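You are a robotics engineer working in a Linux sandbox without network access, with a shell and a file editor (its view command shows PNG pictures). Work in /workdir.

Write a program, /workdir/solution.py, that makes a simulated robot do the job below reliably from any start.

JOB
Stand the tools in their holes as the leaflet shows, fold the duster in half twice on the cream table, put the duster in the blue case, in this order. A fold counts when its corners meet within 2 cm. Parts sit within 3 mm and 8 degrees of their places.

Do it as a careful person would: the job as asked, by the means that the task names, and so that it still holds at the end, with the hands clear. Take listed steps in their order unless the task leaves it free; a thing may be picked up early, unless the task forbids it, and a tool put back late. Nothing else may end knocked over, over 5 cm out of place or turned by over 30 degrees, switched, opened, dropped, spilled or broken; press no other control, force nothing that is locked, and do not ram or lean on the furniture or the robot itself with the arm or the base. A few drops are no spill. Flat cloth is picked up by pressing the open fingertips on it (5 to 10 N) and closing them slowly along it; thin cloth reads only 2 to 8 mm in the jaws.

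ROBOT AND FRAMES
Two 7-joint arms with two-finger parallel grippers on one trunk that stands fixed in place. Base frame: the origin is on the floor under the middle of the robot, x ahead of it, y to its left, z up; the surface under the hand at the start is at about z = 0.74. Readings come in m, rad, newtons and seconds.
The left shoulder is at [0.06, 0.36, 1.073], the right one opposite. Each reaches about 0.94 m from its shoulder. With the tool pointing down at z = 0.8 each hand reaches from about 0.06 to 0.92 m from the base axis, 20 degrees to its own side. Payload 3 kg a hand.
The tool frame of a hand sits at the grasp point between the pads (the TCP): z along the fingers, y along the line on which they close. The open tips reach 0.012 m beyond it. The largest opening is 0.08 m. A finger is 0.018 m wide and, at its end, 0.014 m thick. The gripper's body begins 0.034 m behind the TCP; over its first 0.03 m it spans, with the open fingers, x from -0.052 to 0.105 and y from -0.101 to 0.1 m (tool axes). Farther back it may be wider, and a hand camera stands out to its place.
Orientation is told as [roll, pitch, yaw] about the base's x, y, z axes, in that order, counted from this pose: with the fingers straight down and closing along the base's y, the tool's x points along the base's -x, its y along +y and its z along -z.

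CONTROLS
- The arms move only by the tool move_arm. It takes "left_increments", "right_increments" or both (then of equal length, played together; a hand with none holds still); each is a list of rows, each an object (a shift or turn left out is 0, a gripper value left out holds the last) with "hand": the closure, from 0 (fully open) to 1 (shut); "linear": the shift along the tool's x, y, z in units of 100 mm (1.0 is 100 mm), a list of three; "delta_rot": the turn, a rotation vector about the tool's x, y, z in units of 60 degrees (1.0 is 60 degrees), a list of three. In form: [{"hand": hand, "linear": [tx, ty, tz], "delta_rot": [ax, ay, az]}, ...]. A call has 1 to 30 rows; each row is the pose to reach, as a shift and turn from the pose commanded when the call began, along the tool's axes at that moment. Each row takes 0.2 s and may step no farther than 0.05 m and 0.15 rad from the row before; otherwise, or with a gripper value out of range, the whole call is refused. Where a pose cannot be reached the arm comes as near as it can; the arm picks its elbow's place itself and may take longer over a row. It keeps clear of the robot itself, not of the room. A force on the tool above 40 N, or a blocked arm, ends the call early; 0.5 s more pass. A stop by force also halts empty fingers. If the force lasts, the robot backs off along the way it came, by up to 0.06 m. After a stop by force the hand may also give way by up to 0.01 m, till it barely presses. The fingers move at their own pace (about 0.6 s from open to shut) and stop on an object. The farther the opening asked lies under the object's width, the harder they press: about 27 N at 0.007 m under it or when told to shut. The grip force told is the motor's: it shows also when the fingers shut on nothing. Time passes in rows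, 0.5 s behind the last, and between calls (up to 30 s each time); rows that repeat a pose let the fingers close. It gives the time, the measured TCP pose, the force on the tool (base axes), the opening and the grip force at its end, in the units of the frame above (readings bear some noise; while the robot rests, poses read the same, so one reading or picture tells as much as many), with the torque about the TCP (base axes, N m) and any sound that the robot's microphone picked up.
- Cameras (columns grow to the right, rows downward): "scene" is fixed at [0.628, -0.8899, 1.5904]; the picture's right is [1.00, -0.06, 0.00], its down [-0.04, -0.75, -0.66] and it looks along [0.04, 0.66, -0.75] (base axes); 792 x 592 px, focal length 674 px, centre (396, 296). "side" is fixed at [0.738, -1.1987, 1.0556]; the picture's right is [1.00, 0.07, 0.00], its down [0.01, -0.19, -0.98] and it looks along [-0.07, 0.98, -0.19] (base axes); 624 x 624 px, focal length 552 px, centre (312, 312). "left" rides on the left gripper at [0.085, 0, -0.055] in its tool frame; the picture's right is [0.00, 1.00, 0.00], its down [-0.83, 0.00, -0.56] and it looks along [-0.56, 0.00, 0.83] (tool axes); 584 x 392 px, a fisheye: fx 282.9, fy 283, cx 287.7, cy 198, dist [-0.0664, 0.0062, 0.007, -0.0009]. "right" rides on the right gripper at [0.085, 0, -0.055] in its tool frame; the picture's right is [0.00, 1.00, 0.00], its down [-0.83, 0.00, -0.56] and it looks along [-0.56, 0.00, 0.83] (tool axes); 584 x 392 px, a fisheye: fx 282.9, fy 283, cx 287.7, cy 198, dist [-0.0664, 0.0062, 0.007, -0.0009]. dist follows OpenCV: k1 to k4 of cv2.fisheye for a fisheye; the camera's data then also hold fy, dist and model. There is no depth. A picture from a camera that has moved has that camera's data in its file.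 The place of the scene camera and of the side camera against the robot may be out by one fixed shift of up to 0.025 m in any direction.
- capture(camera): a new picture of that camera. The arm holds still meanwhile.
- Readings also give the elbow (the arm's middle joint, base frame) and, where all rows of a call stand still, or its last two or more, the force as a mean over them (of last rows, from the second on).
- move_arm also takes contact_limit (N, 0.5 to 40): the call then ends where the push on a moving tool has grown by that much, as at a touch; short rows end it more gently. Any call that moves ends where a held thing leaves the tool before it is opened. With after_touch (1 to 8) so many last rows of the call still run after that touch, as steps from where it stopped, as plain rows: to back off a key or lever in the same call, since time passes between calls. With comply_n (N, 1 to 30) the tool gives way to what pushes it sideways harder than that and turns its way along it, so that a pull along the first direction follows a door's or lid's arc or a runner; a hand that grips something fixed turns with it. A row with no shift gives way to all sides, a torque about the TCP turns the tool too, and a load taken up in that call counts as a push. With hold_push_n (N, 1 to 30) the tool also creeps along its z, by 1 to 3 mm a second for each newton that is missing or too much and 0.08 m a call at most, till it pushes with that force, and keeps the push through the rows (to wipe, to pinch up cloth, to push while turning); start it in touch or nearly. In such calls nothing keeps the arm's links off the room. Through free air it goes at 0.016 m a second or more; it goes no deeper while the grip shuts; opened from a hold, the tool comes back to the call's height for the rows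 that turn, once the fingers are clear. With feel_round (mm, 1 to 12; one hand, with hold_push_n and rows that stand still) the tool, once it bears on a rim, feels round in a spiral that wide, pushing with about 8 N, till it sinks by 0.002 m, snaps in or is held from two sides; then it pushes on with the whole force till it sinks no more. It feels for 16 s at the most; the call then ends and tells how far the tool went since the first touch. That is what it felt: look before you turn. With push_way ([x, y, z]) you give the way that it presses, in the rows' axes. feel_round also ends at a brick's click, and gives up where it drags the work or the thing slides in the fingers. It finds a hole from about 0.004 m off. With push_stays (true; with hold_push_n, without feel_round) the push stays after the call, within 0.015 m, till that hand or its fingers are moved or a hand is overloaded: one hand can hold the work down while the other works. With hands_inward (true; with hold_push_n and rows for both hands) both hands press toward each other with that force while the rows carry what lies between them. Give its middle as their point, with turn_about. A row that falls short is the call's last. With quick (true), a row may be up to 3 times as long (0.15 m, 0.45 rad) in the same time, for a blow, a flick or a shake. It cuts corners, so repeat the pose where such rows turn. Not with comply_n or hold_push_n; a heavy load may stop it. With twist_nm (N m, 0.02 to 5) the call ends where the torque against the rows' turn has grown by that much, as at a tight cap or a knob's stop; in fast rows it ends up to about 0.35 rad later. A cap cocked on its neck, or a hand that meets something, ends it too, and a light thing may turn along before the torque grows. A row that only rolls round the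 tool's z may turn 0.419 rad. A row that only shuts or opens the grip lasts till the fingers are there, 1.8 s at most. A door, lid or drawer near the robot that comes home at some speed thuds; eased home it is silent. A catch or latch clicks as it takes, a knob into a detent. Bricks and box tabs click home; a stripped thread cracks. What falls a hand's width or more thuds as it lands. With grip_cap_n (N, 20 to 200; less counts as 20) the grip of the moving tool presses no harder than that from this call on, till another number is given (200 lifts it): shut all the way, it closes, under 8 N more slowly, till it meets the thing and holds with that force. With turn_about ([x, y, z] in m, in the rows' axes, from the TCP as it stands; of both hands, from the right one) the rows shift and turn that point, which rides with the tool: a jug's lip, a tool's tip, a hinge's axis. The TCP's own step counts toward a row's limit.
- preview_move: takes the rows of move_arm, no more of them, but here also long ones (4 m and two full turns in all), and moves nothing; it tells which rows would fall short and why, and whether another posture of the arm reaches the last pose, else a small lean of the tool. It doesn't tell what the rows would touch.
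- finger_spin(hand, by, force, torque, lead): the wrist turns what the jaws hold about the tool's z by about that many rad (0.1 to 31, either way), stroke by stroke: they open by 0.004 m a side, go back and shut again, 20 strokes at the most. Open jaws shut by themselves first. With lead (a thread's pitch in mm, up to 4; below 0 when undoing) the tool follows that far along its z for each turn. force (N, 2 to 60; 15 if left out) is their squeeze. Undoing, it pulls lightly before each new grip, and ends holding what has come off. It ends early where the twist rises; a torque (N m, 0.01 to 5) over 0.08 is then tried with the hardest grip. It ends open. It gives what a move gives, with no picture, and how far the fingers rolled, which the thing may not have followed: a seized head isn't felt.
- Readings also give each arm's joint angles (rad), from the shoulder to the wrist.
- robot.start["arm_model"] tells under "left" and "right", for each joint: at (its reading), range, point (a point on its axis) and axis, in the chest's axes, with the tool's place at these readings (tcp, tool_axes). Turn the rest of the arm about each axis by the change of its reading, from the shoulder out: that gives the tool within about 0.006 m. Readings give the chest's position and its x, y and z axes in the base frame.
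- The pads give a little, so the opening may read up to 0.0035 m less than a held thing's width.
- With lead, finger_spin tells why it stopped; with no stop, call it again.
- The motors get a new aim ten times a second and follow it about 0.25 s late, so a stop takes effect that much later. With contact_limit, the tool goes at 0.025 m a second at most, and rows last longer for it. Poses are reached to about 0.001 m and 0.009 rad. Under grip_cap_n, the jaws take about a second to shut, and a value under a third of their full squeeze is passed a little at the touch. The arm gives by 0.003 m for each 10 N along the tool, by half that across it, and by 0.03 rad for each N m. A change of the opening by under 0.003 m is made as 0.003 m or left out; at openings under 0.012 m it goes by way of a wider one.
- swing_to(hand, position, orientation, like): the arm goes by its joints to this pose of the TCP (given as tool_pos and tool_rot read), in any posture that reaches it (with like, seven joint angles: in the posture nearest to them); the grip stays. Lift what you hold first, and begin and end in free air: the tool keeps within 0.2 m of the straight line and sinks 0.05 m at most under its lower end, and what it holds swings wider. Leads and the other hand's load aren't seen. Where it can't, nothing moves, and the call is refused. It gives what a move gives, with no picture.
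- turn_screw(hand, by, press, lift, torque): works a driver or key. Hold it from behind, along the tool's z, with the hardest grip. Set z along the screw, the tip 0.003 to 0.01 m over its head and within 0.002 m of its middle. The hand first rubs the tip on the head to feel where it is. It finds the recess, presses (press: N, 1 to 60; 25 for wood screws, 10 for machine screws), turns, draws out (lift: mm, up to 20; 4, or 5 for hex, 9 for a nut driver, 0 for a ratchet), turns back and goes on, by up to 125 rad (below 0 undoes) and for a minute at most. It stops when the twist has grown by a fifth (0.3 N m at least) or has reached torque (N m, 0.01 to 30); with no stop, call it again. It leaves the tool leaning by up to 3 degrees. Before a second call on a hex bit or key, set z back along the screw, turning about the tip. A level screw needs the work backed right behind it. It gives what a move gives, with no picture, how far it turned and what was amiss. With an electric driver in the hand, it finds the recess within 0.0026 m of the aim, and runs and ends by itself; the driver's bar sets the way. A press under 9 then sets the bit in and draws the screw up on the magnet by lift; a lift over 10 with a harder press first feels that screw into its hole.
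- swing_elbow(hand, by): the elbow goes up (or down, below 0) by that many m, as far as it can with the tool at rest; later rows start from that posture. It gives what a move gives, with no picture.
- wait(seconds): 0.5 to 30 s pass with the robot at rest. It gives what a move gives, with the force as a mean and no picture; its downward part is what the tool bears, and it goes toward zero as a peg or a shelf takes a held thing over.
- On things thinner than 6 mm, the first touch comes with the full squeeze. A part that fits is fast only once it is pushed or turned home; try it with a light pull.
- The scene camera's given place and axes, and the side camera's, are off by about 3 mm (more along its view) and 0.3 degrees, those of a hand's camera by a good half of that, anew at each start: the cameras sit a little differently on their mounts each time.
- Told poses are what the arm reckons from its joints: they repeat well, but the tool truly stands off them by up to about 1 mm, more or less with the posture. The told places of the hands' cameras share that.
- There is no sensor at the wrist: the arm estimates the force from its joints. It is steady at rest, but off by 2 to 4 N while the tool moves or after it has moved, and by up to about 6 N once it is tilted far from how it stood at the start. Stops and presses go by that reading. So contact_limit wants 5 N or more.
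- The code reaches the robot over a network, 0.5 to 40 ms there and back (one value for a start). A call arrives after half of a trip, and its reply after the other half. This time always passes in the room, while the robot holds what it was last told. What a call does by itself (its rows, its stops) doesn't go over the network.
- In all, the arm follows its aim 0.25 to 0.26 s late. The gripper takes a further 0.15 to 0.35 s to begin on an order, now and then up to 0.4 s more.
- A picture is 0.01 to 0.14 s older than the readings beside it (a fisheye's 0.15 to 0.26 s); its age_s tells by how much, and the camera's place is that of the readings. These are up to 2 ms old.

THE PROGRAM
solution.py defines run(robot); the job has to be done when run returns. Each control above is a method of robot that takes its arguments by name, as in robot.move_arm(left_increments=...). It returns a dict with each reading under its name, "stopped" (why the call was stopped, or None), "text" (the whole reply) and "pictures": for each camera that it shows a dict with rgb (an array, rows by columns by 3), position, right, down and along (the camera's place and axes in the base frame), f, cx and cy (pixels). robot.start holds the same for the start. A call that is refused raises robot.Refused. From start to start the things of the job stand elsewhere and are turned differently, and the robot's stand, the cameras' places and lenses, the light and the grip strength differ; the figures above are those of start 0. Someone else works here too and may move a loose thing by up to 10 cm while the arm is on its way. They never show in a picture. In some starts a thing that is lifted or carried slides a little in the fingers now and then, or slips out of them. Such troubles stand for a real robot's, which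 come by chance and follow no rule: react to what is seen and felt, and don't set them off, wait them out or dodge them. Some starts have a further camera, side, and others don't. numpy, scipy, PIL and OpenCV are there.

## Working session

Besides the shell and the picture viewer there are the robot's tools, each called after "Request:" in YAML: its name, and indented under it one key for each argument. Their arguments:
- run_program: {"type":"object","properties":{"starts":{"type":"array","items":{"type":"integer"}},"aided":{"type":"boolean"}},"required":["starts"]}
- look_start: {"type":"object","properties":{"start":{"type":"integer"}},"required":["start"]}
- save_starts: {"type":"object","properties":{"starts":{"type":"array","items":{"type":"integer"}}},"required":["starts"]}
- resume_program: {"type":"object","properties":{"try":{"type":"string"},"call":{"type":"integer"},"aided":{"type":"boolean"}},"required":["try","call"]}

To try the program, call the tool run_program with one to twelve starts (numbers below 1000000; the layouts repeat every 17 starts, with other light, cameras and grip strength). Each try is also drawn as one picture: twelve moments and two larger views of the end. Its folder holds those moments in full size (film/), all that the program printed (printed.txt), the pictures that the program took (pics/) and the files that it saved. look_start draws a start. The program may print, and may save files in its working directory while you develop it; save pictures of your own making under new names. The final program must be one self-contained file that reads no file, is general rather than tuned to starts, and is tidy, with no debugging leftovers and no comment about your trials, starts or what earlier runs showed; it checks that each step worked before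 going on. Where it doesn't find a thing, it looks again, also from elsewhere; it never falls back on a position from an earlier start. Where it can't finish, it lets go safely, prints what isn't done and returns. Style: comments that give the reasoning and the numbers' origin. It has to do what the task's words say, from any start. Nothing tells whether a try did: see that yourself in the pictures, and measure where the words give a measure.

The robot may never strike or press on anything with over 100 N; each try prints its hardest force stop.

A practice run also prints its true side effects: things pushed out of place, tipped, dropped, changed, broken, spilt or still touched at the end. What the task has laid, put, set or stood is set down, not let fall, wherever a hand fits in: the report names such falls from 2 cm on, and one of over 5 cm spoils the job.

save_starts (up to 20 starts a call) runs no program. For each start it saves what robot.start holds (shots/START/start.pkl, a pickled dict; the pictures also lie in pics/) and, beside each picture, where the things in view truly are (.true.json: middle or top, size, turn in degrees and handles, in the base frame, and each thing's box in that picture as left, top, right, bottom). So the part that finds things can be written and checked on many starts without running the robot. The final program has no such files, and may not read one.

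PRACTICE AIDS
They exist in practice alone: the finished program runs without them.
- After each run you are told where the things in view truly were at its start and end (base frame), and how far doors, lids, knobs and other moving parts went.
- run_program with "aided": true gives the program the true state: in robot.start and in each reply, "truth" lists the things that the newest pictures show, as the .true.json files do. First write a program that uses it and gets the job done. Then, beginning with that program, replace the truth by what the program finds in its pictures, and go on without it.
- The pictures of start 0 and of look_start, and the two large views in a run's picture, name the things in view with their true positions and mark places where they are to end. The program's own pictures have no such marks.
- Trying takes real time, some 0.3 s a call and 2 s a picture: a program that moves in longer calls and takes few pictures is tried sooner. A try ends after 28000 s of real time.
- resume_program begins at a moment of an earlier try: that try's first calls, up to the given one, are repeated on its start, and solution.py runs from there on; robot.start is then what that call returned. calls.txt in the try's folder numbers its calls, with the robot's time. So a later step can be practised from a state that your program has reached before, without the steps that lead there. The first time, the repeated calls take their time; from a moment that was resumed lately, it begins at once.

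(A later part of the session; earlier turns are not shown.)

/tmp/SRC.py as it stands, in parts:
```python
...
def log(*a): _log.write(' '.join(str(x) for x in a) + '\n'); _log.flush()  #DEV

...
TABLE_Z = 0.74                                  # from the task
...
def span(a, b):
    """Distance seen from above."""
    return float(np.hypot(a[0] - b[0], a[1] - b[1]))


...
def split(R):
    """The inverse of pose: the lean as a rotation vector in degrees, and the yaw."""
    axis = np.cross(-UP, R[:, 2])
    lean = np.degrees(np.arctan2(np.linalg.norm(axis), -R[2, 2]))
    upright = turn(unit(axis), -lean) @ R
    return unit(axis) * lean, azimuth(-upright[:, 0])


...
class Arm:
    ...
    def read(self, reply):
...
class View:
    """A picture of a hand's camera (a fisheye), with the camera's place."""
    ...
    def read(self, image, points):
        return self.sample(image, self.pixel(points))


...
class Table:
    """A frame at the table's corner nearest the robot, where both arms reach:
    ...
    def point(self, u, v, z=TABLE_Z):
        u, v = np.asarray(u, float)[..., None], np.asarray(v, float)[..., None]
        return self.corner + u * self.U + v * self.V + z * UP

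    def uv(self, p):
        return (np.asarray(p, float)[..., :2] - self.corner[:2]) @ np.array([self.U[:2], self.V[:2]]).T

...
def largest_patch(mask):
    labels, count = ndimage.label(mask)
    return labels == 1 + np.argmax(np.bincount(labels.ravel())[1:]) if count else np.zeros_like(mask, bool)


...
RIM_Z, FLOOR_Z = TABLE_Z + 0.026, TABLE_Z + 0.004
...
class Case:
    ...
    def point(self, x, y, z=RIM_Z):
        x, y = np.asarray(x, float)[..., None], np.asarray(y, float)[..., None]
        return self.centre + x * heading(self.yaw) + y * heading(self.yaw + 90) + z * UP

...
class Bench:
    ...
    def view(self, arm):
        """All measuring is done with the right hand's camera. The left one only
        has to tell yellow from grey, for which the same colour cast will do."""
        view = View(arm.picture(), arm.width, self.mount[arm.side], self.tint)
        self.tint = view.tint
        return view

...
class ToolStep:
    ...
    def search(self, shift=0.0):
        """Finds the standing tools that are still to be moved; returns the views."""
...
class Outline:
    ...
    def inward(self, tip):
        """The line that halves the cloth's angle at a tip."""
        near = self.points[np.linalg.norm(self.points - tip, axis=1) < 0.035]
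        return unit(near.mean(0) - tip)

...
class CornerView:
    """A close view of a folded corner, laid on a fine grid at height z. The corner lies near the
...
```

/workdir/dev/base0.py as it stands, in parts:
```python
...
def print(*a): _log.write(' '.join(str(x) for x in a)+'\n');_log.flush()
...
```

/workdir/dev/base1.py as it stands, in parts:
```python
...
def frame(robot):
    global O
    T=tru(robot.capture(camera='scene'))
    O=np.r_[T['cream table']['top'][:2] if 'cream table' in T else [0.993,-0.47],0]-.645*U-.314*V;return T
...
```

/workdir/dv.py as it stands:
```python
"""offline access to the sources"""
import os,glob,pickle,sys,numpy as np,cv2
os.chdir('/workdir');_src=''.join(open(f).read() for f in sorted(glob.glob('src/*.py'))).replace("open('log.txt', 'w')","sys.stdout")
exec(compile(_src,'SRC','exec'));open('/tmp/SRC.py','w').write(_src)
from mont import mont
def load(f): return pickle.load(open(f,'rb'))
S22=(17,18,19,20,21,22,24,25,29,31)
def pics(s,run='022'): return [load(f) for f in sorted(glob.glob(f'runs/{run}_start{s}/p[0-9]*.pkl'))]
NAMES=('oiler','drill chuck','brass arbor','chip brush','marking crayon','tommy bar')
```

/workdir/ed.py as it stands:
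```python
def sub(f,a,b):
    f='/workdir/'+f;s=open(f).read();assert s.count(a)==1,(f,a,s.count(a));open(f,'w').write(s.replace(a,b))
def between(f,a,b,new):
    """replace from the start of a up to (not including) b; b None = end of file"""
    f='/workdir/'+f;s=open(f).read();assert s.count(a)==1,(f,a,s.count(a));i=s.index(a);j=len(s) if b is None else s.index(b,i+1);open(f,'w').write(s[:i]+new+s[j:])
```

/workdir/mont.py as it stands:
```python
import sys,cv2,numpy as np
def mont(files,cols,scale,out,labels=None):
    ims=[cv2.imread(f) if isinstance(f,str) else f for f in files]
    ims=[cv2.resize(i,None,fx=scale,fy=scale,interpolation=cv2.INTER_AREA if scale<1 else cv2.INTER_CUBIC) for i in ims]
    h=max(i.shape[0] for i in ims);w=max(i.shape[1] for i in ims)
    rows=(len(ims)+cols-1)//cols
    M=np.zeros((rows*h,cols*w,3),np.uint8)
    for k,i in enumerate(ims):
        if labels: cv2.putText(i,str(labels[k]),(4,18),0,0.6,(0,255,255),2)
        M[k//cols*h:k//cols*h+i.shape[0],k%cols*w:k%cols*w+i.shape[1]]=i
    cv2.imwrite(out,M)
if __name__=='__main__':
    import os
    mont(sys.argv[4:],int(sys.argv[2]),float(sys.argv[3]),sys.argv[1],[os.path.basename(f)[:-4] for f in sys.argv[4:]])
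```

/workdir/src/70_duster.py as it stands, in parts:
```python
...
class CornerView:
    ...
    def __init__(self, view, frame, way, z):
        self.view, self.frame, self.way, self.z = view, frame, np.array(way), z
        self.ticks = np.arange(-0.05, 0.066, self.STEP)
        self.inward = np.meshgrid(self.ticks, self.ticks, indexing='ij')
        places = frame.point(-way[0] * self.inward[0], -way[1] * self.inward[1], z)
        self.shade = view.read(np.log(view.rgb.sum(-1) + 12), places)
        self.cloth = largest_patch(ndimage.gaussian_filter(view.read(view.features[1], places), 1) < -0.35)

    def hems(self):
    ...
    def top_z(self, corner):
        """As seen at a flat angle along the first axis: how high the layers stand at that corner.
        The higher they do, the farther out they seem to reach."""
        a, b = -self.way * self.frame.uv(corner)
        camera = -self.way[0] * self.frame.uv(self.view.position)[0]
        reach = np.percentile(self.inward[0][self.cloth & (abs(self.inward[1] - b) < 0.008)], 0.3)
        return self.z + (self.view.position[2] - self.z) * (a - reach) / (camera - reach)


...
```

View /workdir/v/a.png

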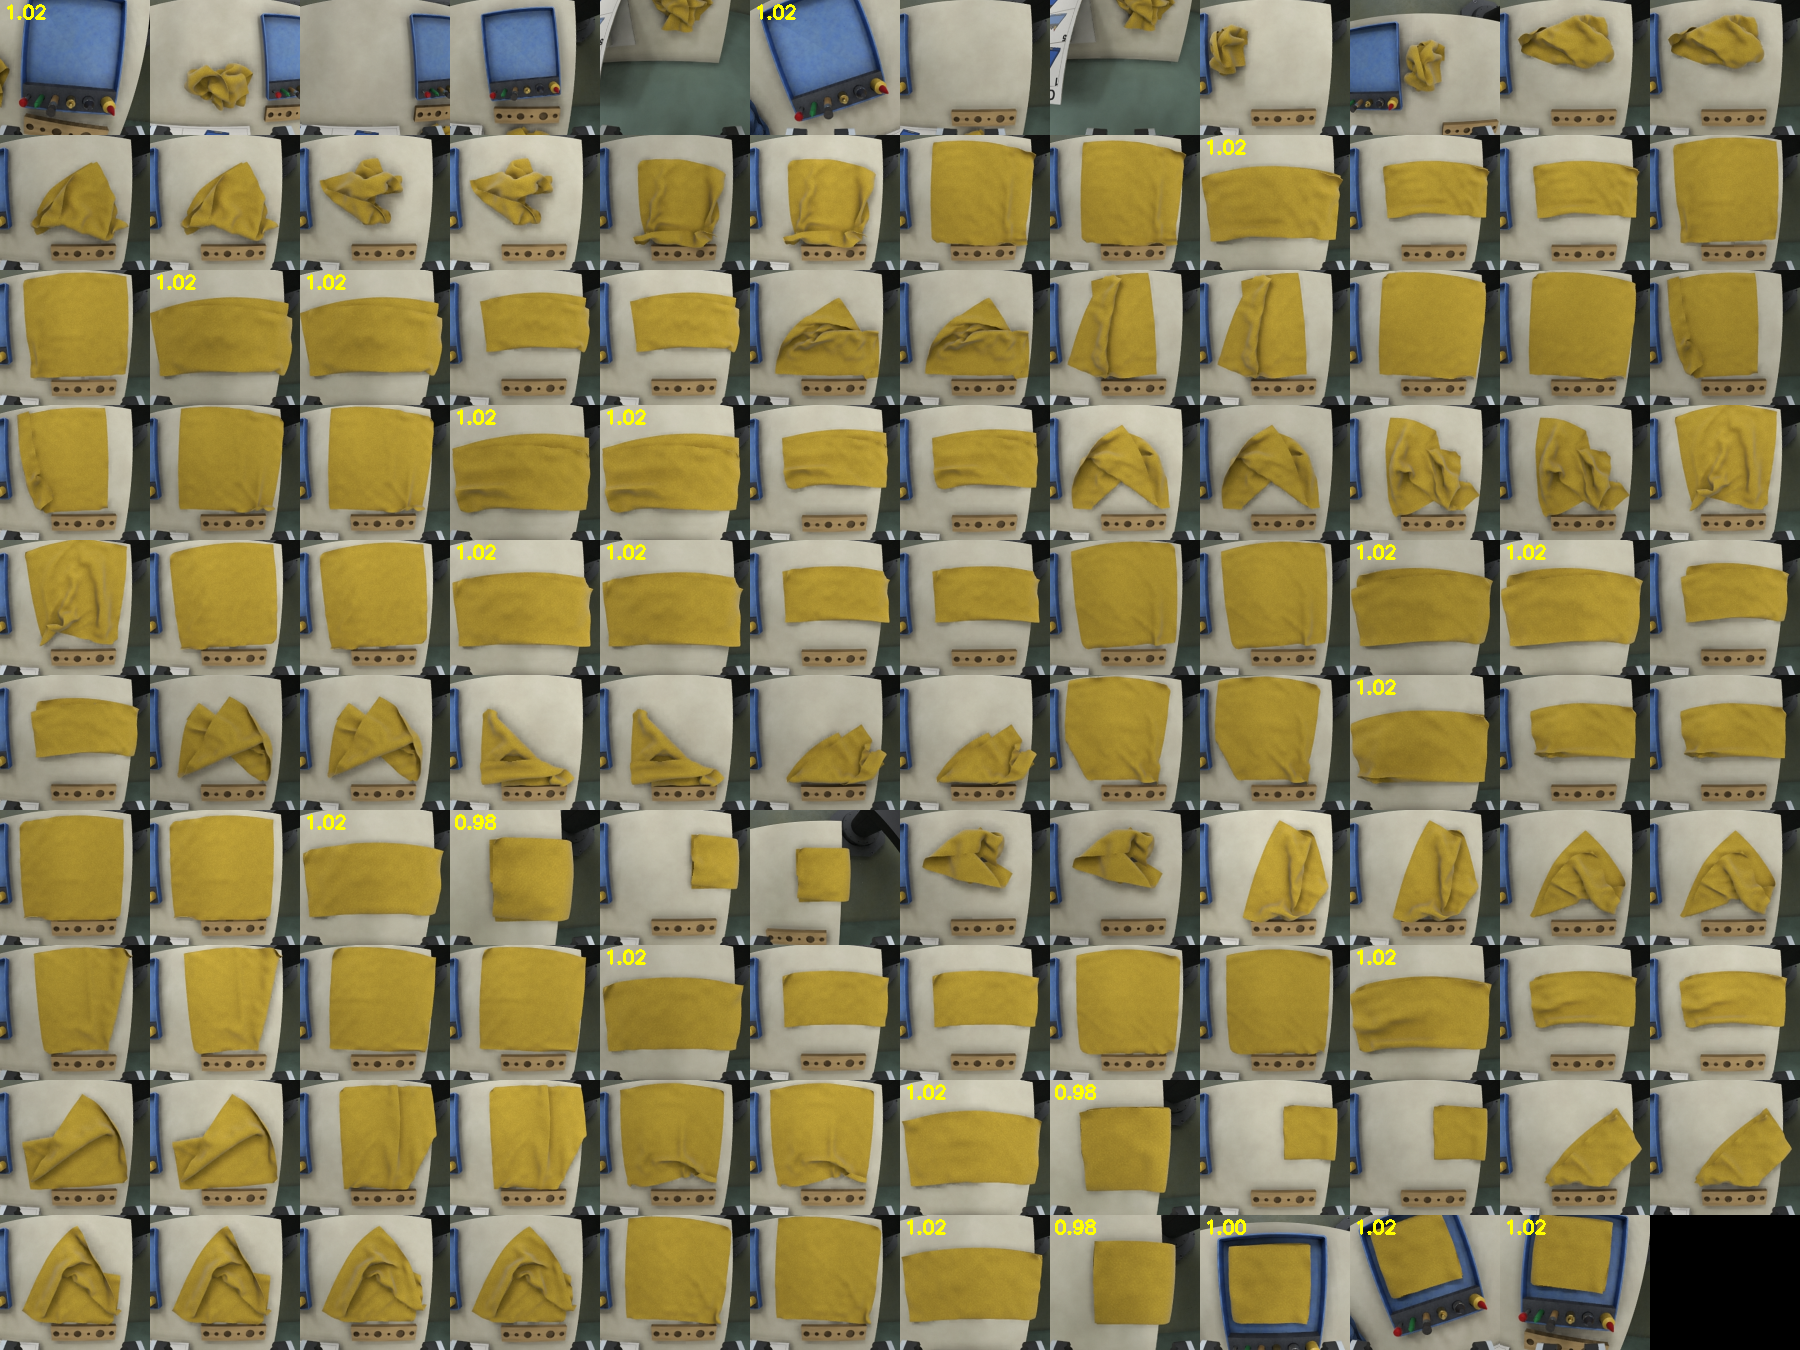

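View /workdir/v/b.png

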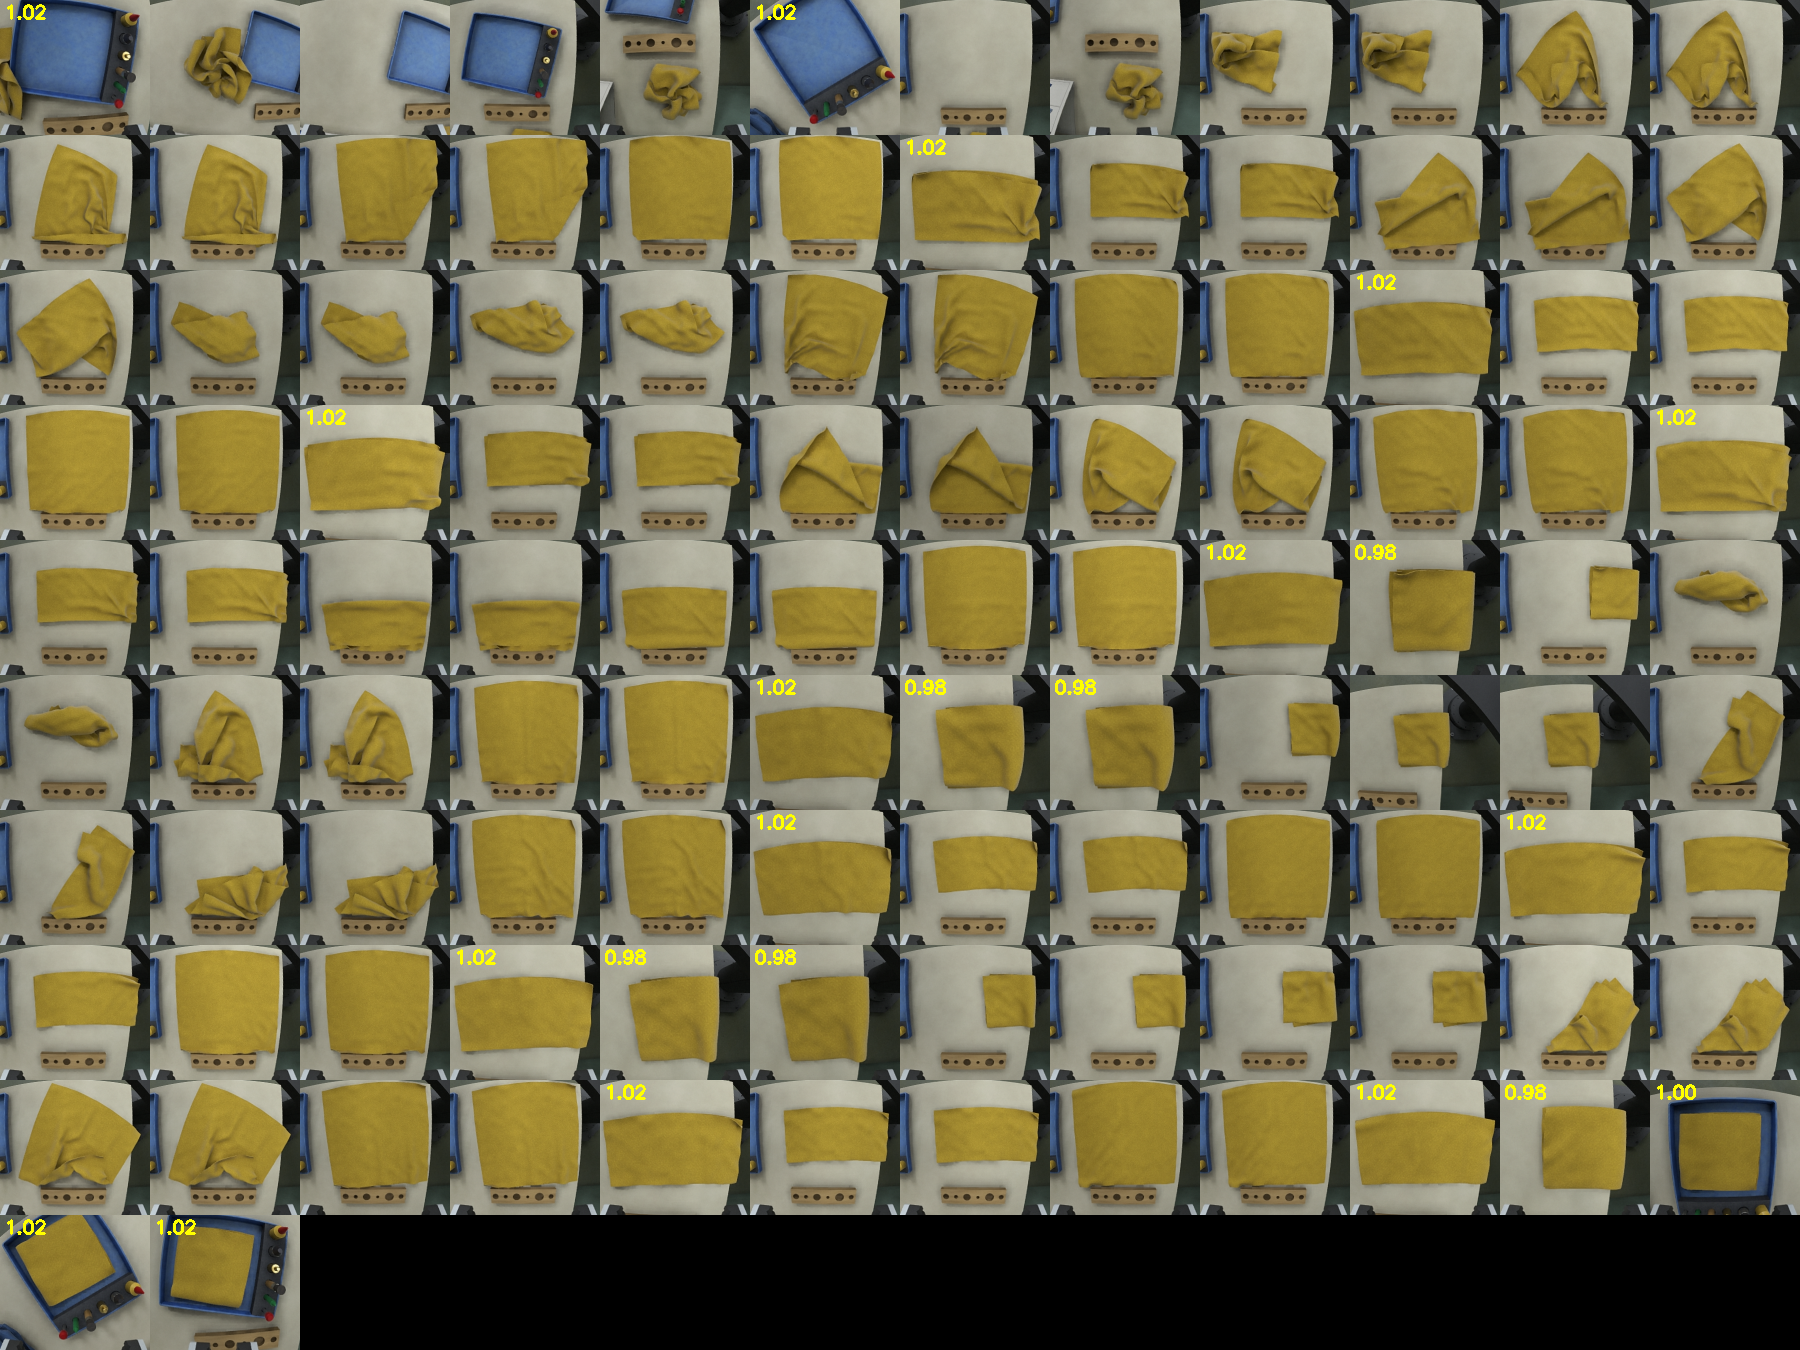

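View /workdir/v/c.png

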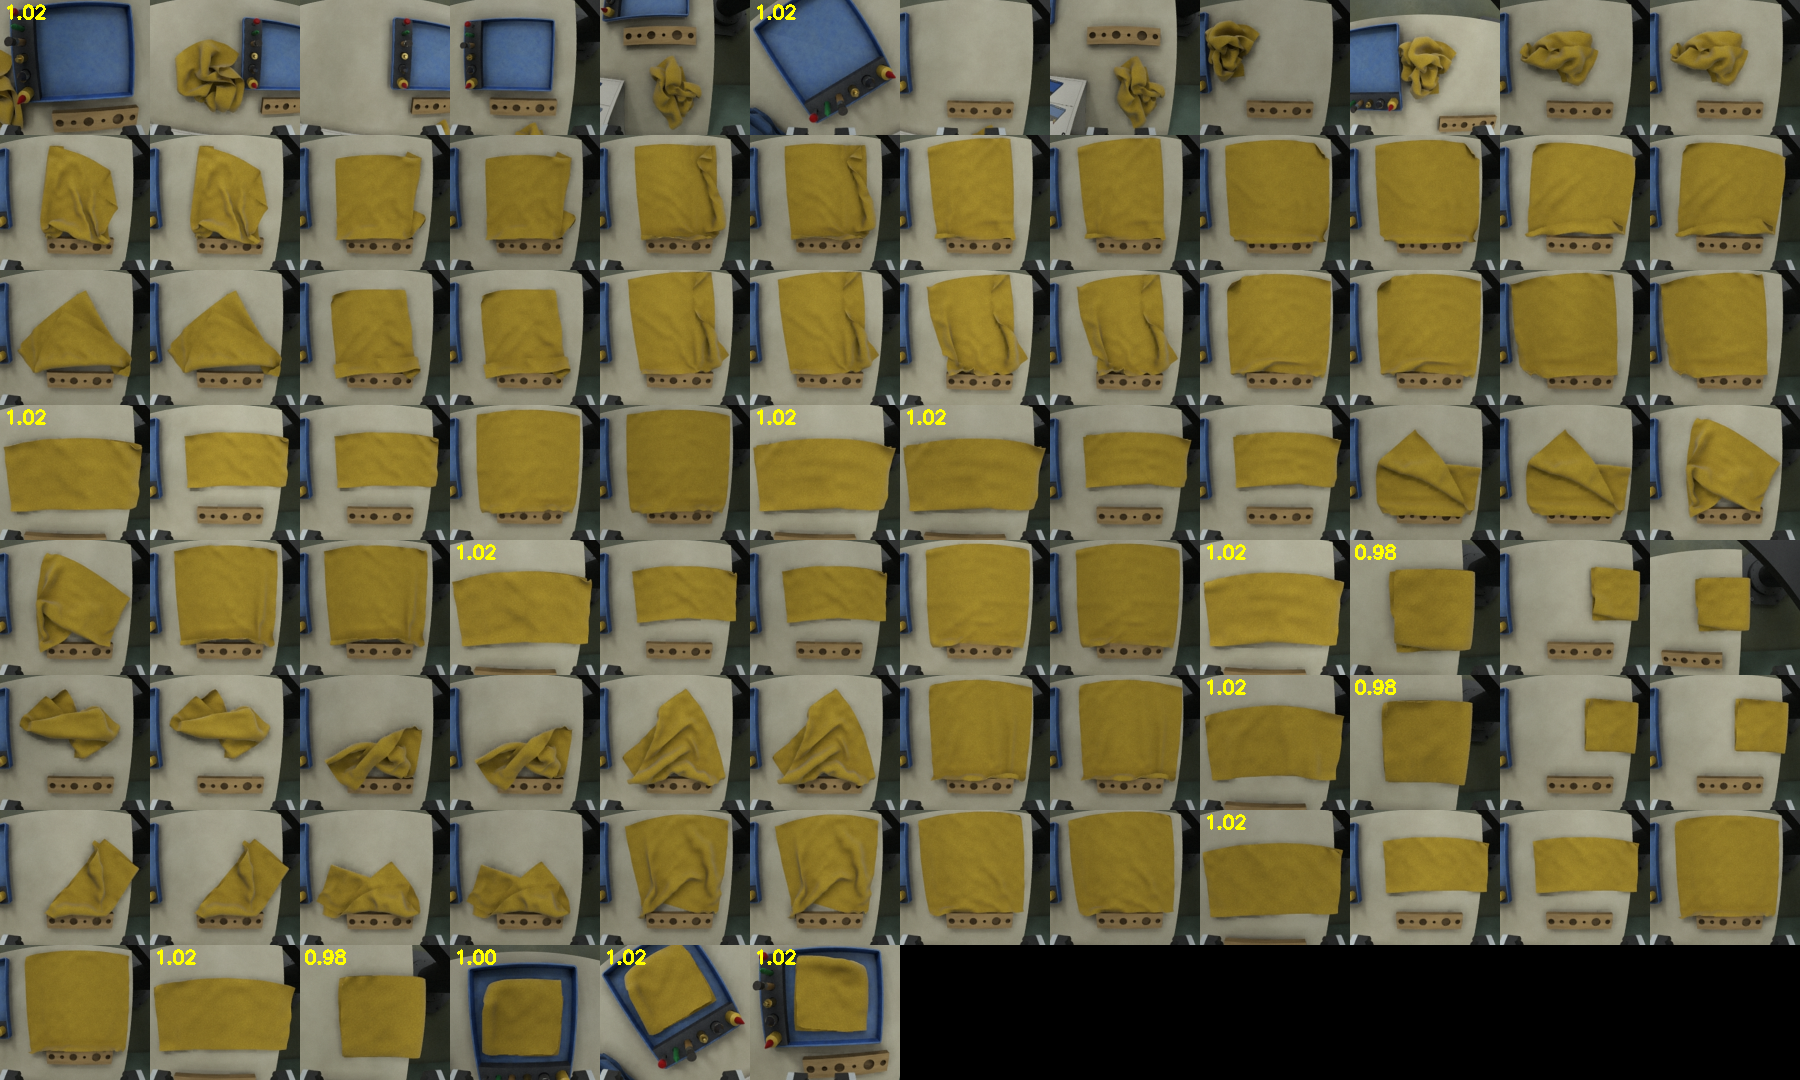

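```bash
cd /workdir; python - <<'E'
import glob,cv2,numpy as np,json,pickle
from mont import mont
fs=sorted(glob.glob('runs/080_start194/pics/*_right.png'),key=lambda f:int(f.split('/')[-1].split('_')[0]))[-10:]
ims=[cv2.imread(f) for f in fs[1:8]];lab=[f[-13:-10]+' z%.2f'%json.load(open(f[:-4]+'.json'))['position'][2] for f in fs[1:8]]
for n in (102,103):
    ims.append(pickle.load(open(f'runs/077_start183/p{n}.pkl','rb'))[0]['rgb'][...,::-1].copy());lab.append(f'183 {n}')
mont(ims,3,1,'v/a.png',lab)
E
grep -E "close[TC]" runs/077_start183/log.txt | cut -c1-250
```

```text
RESULT closeT p65 t 1279 [[117, 82, 1], [114, 80, 4], [119, 80, 6], [109, 83, 11]]  first p64 est [[121, 80], [112, 89]] hid [[119, 81], [116, 81]] gap 13 h 8 max 13 xy 10
RESULT closeC p69 t 1340 [[410, 206, 5], [412, 208, 7], [409, 210, 8], [420, 209, 13]]  first p68 est [[410, 209], [416, 203]] hid 0 gap 9 h 3 max 13 xy 11
RESULT closeT p99 t 2241 [[121, 85, 1], [119, 83, 11], [124, 87, 16], [119, 90, 20]]  first p98 est [[125, 83], [119, 93], [119, 83]] hid [[123, 85], [119, 86], [123, 89], [119, 85]] gap 11 h 17 max 20 xy 7
RESULT closeC p103 t 2304 [[394, 195, 5], [394, 198, 13], [392, 198, 20], [395, 195, 23]]  first p102 est [[393, 197], [396, 192]] hid 0 gap 6 h 11 max 18 xy 4
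```

View /workdir/v/a.png

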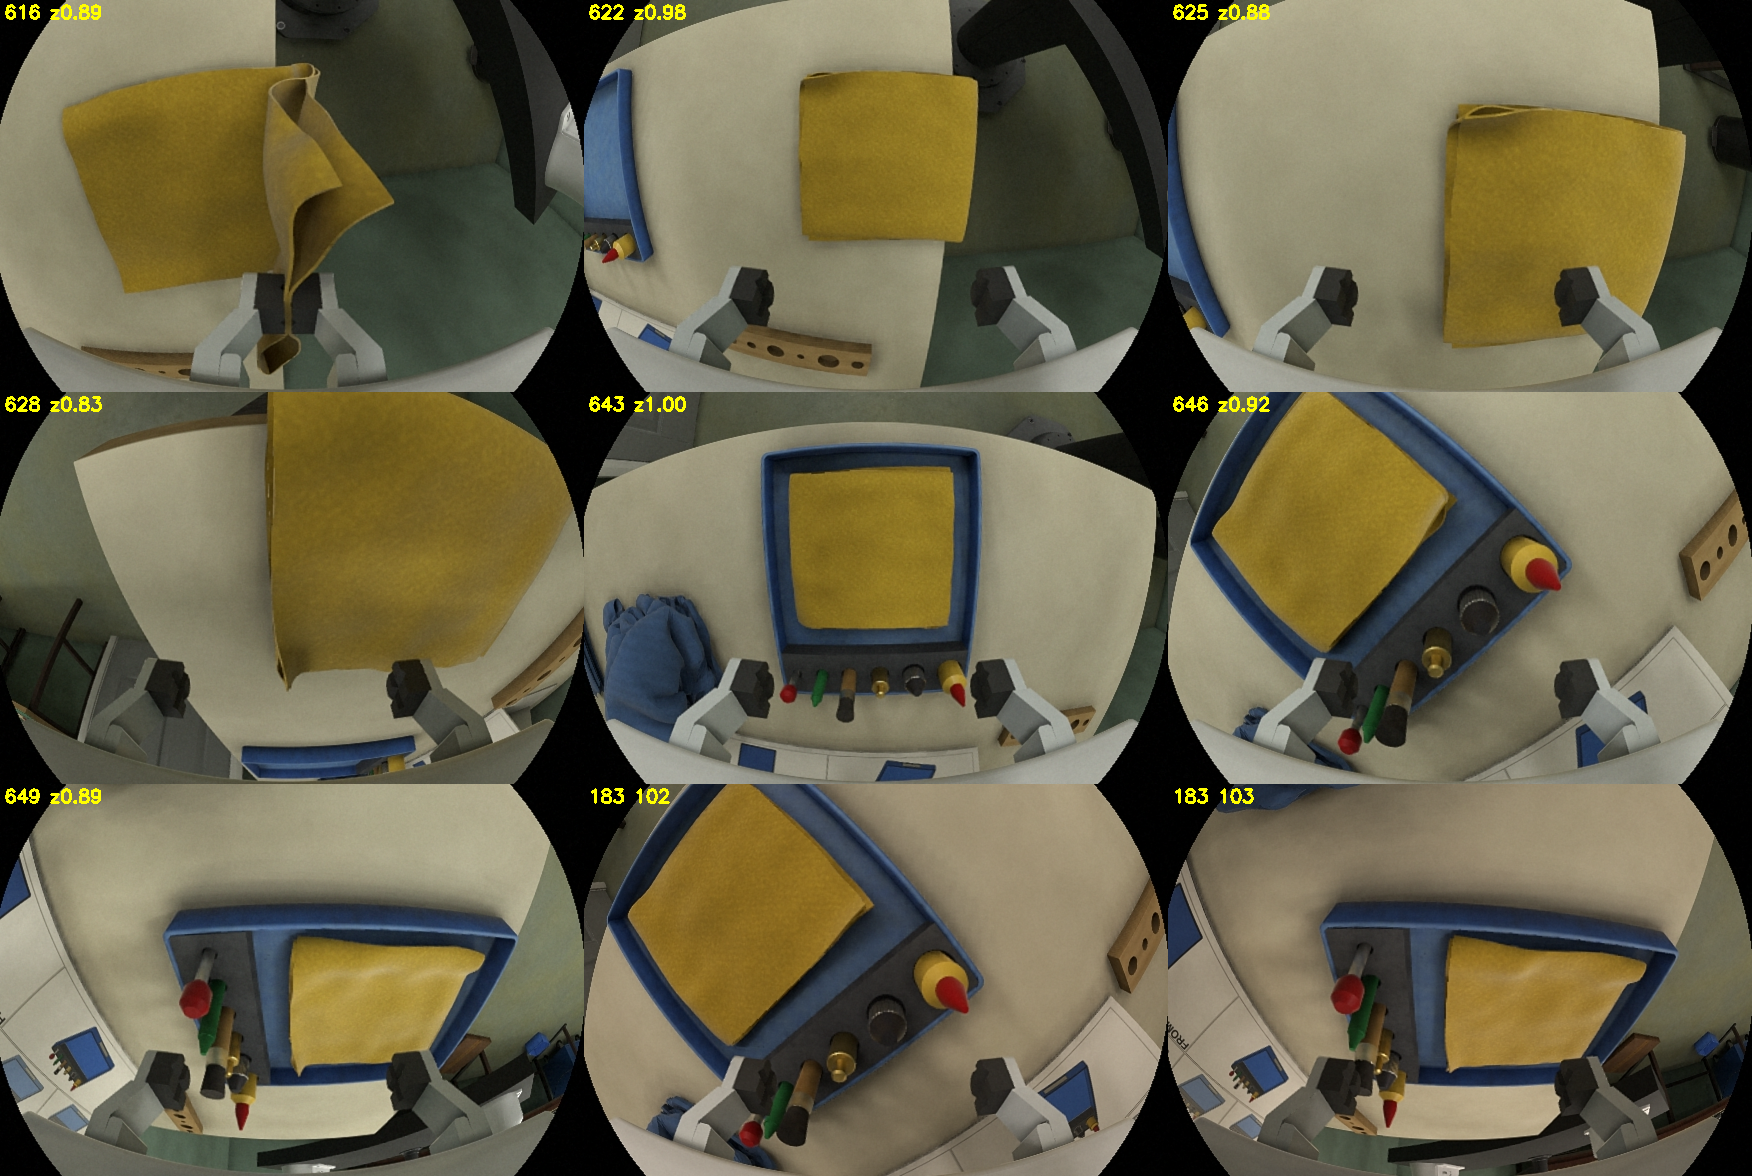

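```bash
cd /workdir; cat > hz.py <<'E'
"""hz.py: slanted corner views with the truth, cached"""
from dv import *
import re,ast
def cases(runs):
  out=[]
  for r in runs:
    for f in sorted(glob.glob(f'runs/{r}_*/log.txt')):
      for l in open(f):
        if l.startswith('STATE'): S=eval(l.split(' ',2)[2])
        m=re.search(r'box \[.*?\] \[.*?\] (-?\d+) fill',l)
        if m: yaw=int(m[1])
        m=re.match(r'RESULT close(\w) p(\d+) t (\d+) (\[\[.*?\]\]) .*first p(\d+) est (\[\[.*?\]\]) hid (.*) gap (\d+) h (-?\d+) (.*)',l)
        if not m or m[2]==m[5]: continue
        k,C,est=m[1],np.array(ast.literal_eval(m[4])),np.array(ast.literal_eval(m[6]))/1000
        if k=='S': C=C[np.argsort(np.linalg.norm(C[:,:2]-est[0]*1000,axis=1))[:2]]
        tb=Table(S['table'][:2],S['table'][2]);pic=load(f[:-7]+'p%03d.pkl'%int(m[2]))[0]
        out.append(dict(k=k,name=f.split('/')[1][9:]+':'+m[2],C=C,est=tb.point(*est.T),frame=Table(tb.point(*est[0]),tb.yaw+yaw),way=(-1,1) if k=='C' else (1,-1),
            ground=FLOOR_Z if k=='C' else TABLE_Z,layers=2 if k=='S' else 4,view=View(pic,0.08,np.array(S['mount']),np.array(S['tint']['right'],np.float32)),h=int(m[9]),gap=int(m[8])))
  return out
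E
cat > /tmp/a.py <<'E'
from hz import *
L=cases(['077']);res={}
for c in L:
    z=c['ground']+0.0025*c['layers'];cv=CornerView(c['view'],c['frame'],c['way'],z)
    places=c['frame'].point(-c['way'][0]*cv.inward[0],-c['way'][1]*cv.inward[1],z);f=c['view'].read(c['view'].features[1],places)
    true=c['C'][:,2].max()-(c['ground']-TABLE_Z)*1000
    for th in (-0.35,-0.25,-0.18,-0.12):
      for sg in (1,0.3):
        cloth=largest_patch(ndimage.gaussian_filter(f,sg)<th)
        for pc in (0.3,0.05):
          for w in (0,0.5,1):
            corner=c['est'][0]*(1-w)+w*c['est'][1]
            a,b=-cv.way*cv.frame.uv(corner);camera=-cv.way[0]*cv.frame.uv(cv.view.position)[0]
            reach=np.percentile(cv.inward[0][cloth&(abs(cv.inward[1]-b)<0.008)],pc)
            h=1000*(z+(cv.view.position[2]-z)*(a-reach)/(camera-reach)-c['ground'])
            res.setdefault((th,sg,pc,w),[]).append((c['k'],h,true,c['gap']))
for key,v in res.items():
    s=''
    for k in 'STC':
        e=np.array([h-t for kk,h,t,g in v if kk==k and t>9 and g<15]);s+=' %s %+.1f sd %.1f [%+.0f %+.0f]'%(k,e.mean(),e.std(),e.min(),e.max())
    if key[1]==1 or key[2]==0.05: print(key,s)
E
python - < /tmp/a.py
```

```text
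(-0.35, 1, 0.3, 0)  S -2.4 sd 3.0 [-10 +1] T -1.9 sd 2.7 [-8 +1] C -2.6 sd 1.9 [-9 -0]
(-0.35, 1, 0.3, 0.5)  S -1.3 sd 2.4 [-8 +2] T -0.0 sd 2.0 [-5 +2] C -1.3 sd 2.1 [-8 +1]
(-0.35, 1, 0.3, 1)  S -0.3 sd 2.0 [-7 +2] T +1.7 sd 2.0 [-2 +6] C +0.0 sd 2.5 [-7 +3]
(-0.35, 1, 0.05, 0)  S -2.1 sd 3.0 [-9 +1] T -1.5 sd 2.6 [-8 +2] C -2.4 sd 1.8 [-8 -0]
(-0.35, 1, 0.05, 0.5)  S -0.9 sd 2.4 [-8 +2] T +0.3 sd 1.9 [-5 +2] C -1.0 sd 2.1 [-7 +1]
(-0.35, 1, 0.05, 1)  S +0.1 sd 2.0 [-6 +3] T +2.0 sd 1.9 [-2 +6] C +0.3 sd 2.5 [-7 +4]
(-0.35, 0.3, 0.05, 0)  S -2.0 sd 3.0 [-9 +1] T -1.4 sd 2.5 [-7 +2] C -2.4 sd 1.8 [-8 -0]
(-0.35, 0.3, 0.05, 0.5)  S -0.9 sd 2.4 [-8 +2] T +0.4 sd 1.8 [-4 +3] C -1.0 sd 2.1 [-7 +1]
(-0.35, 0.3, 0.05, 1)  S +0.2 sd 2.0 [-6 +3] T +2.1 sd 1.8 [-2 +6] C +0.3 sd 2.4 [-6 +4]
(-0.25, 1, 0.3, 0)  S -1.8 sd 2.7 [-8 +1] T -1.1 sd 2.3 [-6 +2] C -1.6 sd 1.3 [-5 +0]
(-0.25, 1, 0.3, 0.5)  S -0.7 sd 2.0 [-6 +2] T +0.6 sd 1.8 [-4 +3] C -0.3 sd 1.5 [-5 +1]
(-0.25, 1, 0.3, 1)  S +0.3 sd 1.6 [-4 +3] T +2.3 sd 1.8 [-2 +6] C +1.0 sd 1.9 [-4 +4]
(-0.25, 1, 0.05, 0)  S -1.4 sd 2.7 [-8 +1] T -0.8 sd 2.3 [-6 +2] C -1.3 sd 1.3 [-5 +0]
(-0.25, 1, 0.05, 0.5)  S -0.3 sd 2.0 [-6 +2] T +1.0 sd 1.8 [-4 +3] C +0.0 sd 1.5 [-4 +2]
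(-0.25, 1, 0.05, 1)  S +0.8 sd 1.6 [-4 +3] T +2.7 sd 1.8 [-1 +6] C +1.4 sd 1.9 [-3 +4]
(-0.25, 0.3, 0.05, 0)  S -1.4 sd 2.6 [-8 +1] T -0.8 sd 2.4 [-6 +2] C -1.3 sd 1.3 [-5 +0]
(-0.25, 0.3, 0.05, 0.5)  S -0.2 sd 2.0 [-5 +2] T +1.0 sd 1.8 [-4 +3] C +0.0 sd 1.5 [-4 +2]
(-0.25, 0.3, 0.05, 1)  S +0.8 sd 1.5 [-4 +3] T +2.7 sd 1.8 [-1 +6] C +1.4 sd 1.9 [-3 +4]
(-0.18, 1, 0.3, 0)  S -1.3 sd 2.4 [-7 +1] T -0.7 sd 2.2 [-6 +3] C -1.1 sd 1.2 [-5 +0]
(-0.18, 1, 0.3, 0.5)  S -0.3 sd 1.8 [-5 +2] T +1.0 sd 1.8 [-3 +4] C +0.3 sd 1.4 [-4 +2]
(-0.18, 1, 0.3, 1)  S +0.8 sd 1.4 [-3 +3] T +2.7 sd 1.8 [-1 +6] C +1.6 sd 1.8 [-3 +4]
(-0.18, 1, 0.05, 0)  S -1.0 sd 2.4 [-7 +2] T -0.4 sd 2.2 [-6 +3] C -0.8 sd 1.2 [-4 +1]
(-0.18, 1, 0.05, 0.5)  S +0.1 sd 1.8 [-4 +3] T +1.3 sd 1.8 [-3 +4] C +0.5 sd 1.4 [-3 +2]
(-0.18, 1, 0.05, 1)  S +1.2 sd 1.4 [-3 +3] T +3.0 sd 1.7 [-1 +7] C +1.9 sd 1.8 [-3 +5]
(-0.18, 0.3, 0.05, 0)  S -0.9 sd 2.4 [-7 +2] T -0.4 sd 2.2 [-6 +3] C -0.8 sd 1.1 [-4 +1]
(-0.18, 0.3, 0.05, 0.5)  S +0.2 sd 1.8 [-4 +3] T +1.4 sd 1.8 [-3 +4] C +0.6 sd 1.3 [-3 +2]
(-0.18, 0.3, 0.05, 1)  S +1.2 sd 1.3 [-2 +3] T +3.0 sd 1.8 [-1 +7] C +1.9 sd 1.8 [-2 +5]
(-0.12, 1, 0.3, 0)  S -0.9 sd 2.3 [-6 +2] T -0.3 sd 2.1 [-5 +4] C -0.7 sd 1.1 [-4 +1]
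(-0.12, 1, 0.3, 0.5)  S +0.1 sd 1.6 [-4 +2] T +1.4 sd 1.7 [-3 +4] C +0.6 sd 1.4 [-3 +2]
(-0.12, 1, 0.3, 1)  S +1.2 sd 1.2 [-2 +3] T +3.0 sd 1.7 [-0 +7] C +2.0 sd 1.8 [-2 +5]
(-0.12, 1, 0.05, 0)  S -0.6 sd 2.3 [-6 +2] T +0.1 sd 2.1 [-5 +4] C -0.4 sd 1.1 [-3 +1]
(-0.12, 1, 0.05, 0.5)  S +0.5 sd 1.7 [-4 +3] T +1.7 sd 1.7 [-3 +5] C +0.9 sd 1.4 [-3 +2]
(-0.12, 1, 0.05, 1)  S +1.6 sd 1.2 [-1 +4] T +3.3 sd 1.7 [-0 +7] C +2.3 sd 1.8 [-2 +5]
(-0.12, 0.3, 0.05, 0)  S -0.6 sd 2.3 [-6 +2] T +0.1 sd 2.1 [-5 +4] C -0.4 sd 1.1 [-3 +1]
(-0.12, 0.3, 0.05, 0.5)  S +0.5 sd 1.7 [-4 +3] T +1.7 sd 1.7 [-3 +5] C +1.0 sd 1.3 [-3 +3]
(-0.12, 0.3, 0.05, 1)  S +1.6 sd 1.2 [-1 +4] T +3.3 sd 1.7 [-0 +7] C +2.3 sd 1.7 [-2 +5]
```

```bash
cd /workdir; cat > /tmp/a.py <<'E'
from ed import *
f='src/70_duster.py'
sub(f,"""        self.cloth = largest_patch(ndimage.gaussian_filter(view.read(view.features[1], places), 1) < -0.35)
""","""        self.blueness = ndimage.gaussian_filter(view.read(view.features[1], places), 1)
        self.cloth = largest_patch(self.blueness < -0.35)
""")
sub(f,"""        The higher they do, the farther out they seem to reach.\"\"\"""","""        The higher they do, the farther out they seem to reach. A raised tip shows as a thin
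        spike whose colour is blurred with what is behind it, so half the yellow has to do.\"\"\"""")
sub(f,"""        reach = np.percentile(self.inward[0][self.cloth & (abs(self.inward[1] - b) < 0.008)], 0.3)
""","""        lane = largest_patch(self.blueness < -0.18) & (abs(self.inward[1] - b) < 0.008)
        reach = np.percentile(self.inward[0][lane], 0.05) if lane.any() else -1.0
""")
E
python - < /tmp/a.py; cat > /tmp/a.py <<'E'
from hz import *
L=cases(['077']);R=[]
for c in L:
    z=c['ground']+0.0025*c['layers'];cv=CornerView(c['view'],c['frame'],c['way'],z)
    h=1000*(cv.top_z(c['est'][:2].mean(0))-c['ground']);C=c['C'];d=np.linalg.norm(C[:,None]-C,axis=2).max()
    R.append((c['k'],c['gap'],h,d,1000*span(*c['est'][:2])))
for k in 'STC':
    print(k,'; '.join('%d(%.0f) %.0f [%.0f]: %.0f'%(g,t,h,np.hypot(g*.6,h),d) for kk,g,h,d,t in sorted(R,key=lambda r:np.hypot(r[1]*.6,r[2])) if kk==k))
E
python - < /tmp/a.py
```

```text
S 2(2) 2 [3]: 27; 2(2) 4 [4]: 3; 1(1) 5 [6]: 2; 0(0) 6 [6]: 3; 1(1) 6 [6]: 6; 1(0) 7 [7]: 4; 4(3) 6 [7]: 5; 10(6) 4 [7]: 10; 3(3) 7 [7]: 3; 7(7) 6 [7]: 7; 9(7) 5 [8]: 5; 1(1) 8 [8]: 6; 0(1) 8 [8]: 3; 1(1) 9 [9]: 7; 0(0) 9 [9]: 6; 0(0) 9 [9]: 7; 8(5) 7 [9]: 9; 1(1) 9 [9]: 5; 11(8) 6 [9]: 13; 8(7) 8 [10]: 12; 10(9) 8 [10]: 10; 7(5) 9 [10]: 11; 7(8) 9 [10]: 15; 3(4) 10 [10]: 3; 14(10) 6 [10]: 17; 11(10) 8 [11]: 12; 8(8) 10 [11]: 8; 5(5) 11 [11]: 9; 4(3) 11 [11]: 5; 16(13) 6 [11]: 16; 8(9) 10 [12]: 6; 9(8) 10 [12]: 9; 3(2) 12 [12]: 5; 5(5) 12 [13]: 4; 3(3) 13 [13]: 10; 4(4) 13 [14]: 11; 4(4) 14 [14]: 10; 18(9) 9 [14]: 22; 4(4) 15 [15]: 9; 13(12) 13 [15]: 14; 4(4) 15 [15]: 10; 6(4) 16 [16]: 16; 17(17) 13 [17]: 21; 5(5) 17 [17]: 12; 11(11) 16 [17]: 18; 13(4) 16 [18]: 9; 9(6) 17 [18]: 14; 4(4) 19 [19]: 14; 13(13) 18 [19]: 21; 33(1) 20 [28]: 9
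T 9(9) 8 [9]: 14; 9(6) 9 [10]: 8; 8(4) 11 [12]: 9; 12(10) 10 [12]: 10; 13(13) 10 [13]: 13; 13(7) 10 [13]: 14; 10(7) 11 [13]: 12; 6(5) 13 [13]: 8; 4(4) 13 [14]: 10; 6(6) 13 [14]: 12; 8(5) 13 [14]: 9; 13(6) 12 [14]: 9; 15(15) 11 [14]: 13; 8(6) 14 [15]: 15; 9(5) 15 [15]: 12; 24(5) 7 [16]: 29; 6(5) 16 [16]: 15; 14(13) 15 [17]: 13; 5(2) 17 [17]: 13; 9(6) 17 [18]: 16; 14(12) 16 [18]: 14; 18(10) 14 [18]: 21; 7(5) 18 [19]: 17; 7(7) 19 [19]: 17; 12(4) 19 [20]: 16; 11(12) 19 [20]: 20; 15(15) 18 [20]: 22; 15(13) 19 [21]: 19
C 5(5) 7 [8]: 7; 9(8) 6 [8]: 10; 9(8) 7 [9]: 13; 15(13) 7 [12]: 18; 5(5) 12 [12]: 11; 5(4) 12 [12]: 9; 4(5) 12 [12]: 11; 6(6) 12 [12]: 10; 4(4) 13 [13]: 9; 4(4) 13 [13]: 13; 10(11) 13 [14]: 12; 8(5) 13 [14]: 9; 6(6) 14 [14]: 11; 6(6) 14 [14]: 14; 6(6) 14 [14]: 11; 4(4) 15 [15]: 15; 6(6) 16 [16]: 14; 6(6) 16 [16]: 18; 5(4) 18 [18]: 18; 9(9) 17 [18]: 16; 7(6) 18 [18]: 17; 5(6) 18 [19]: 16; 5(5) 20 [20]: 17
```

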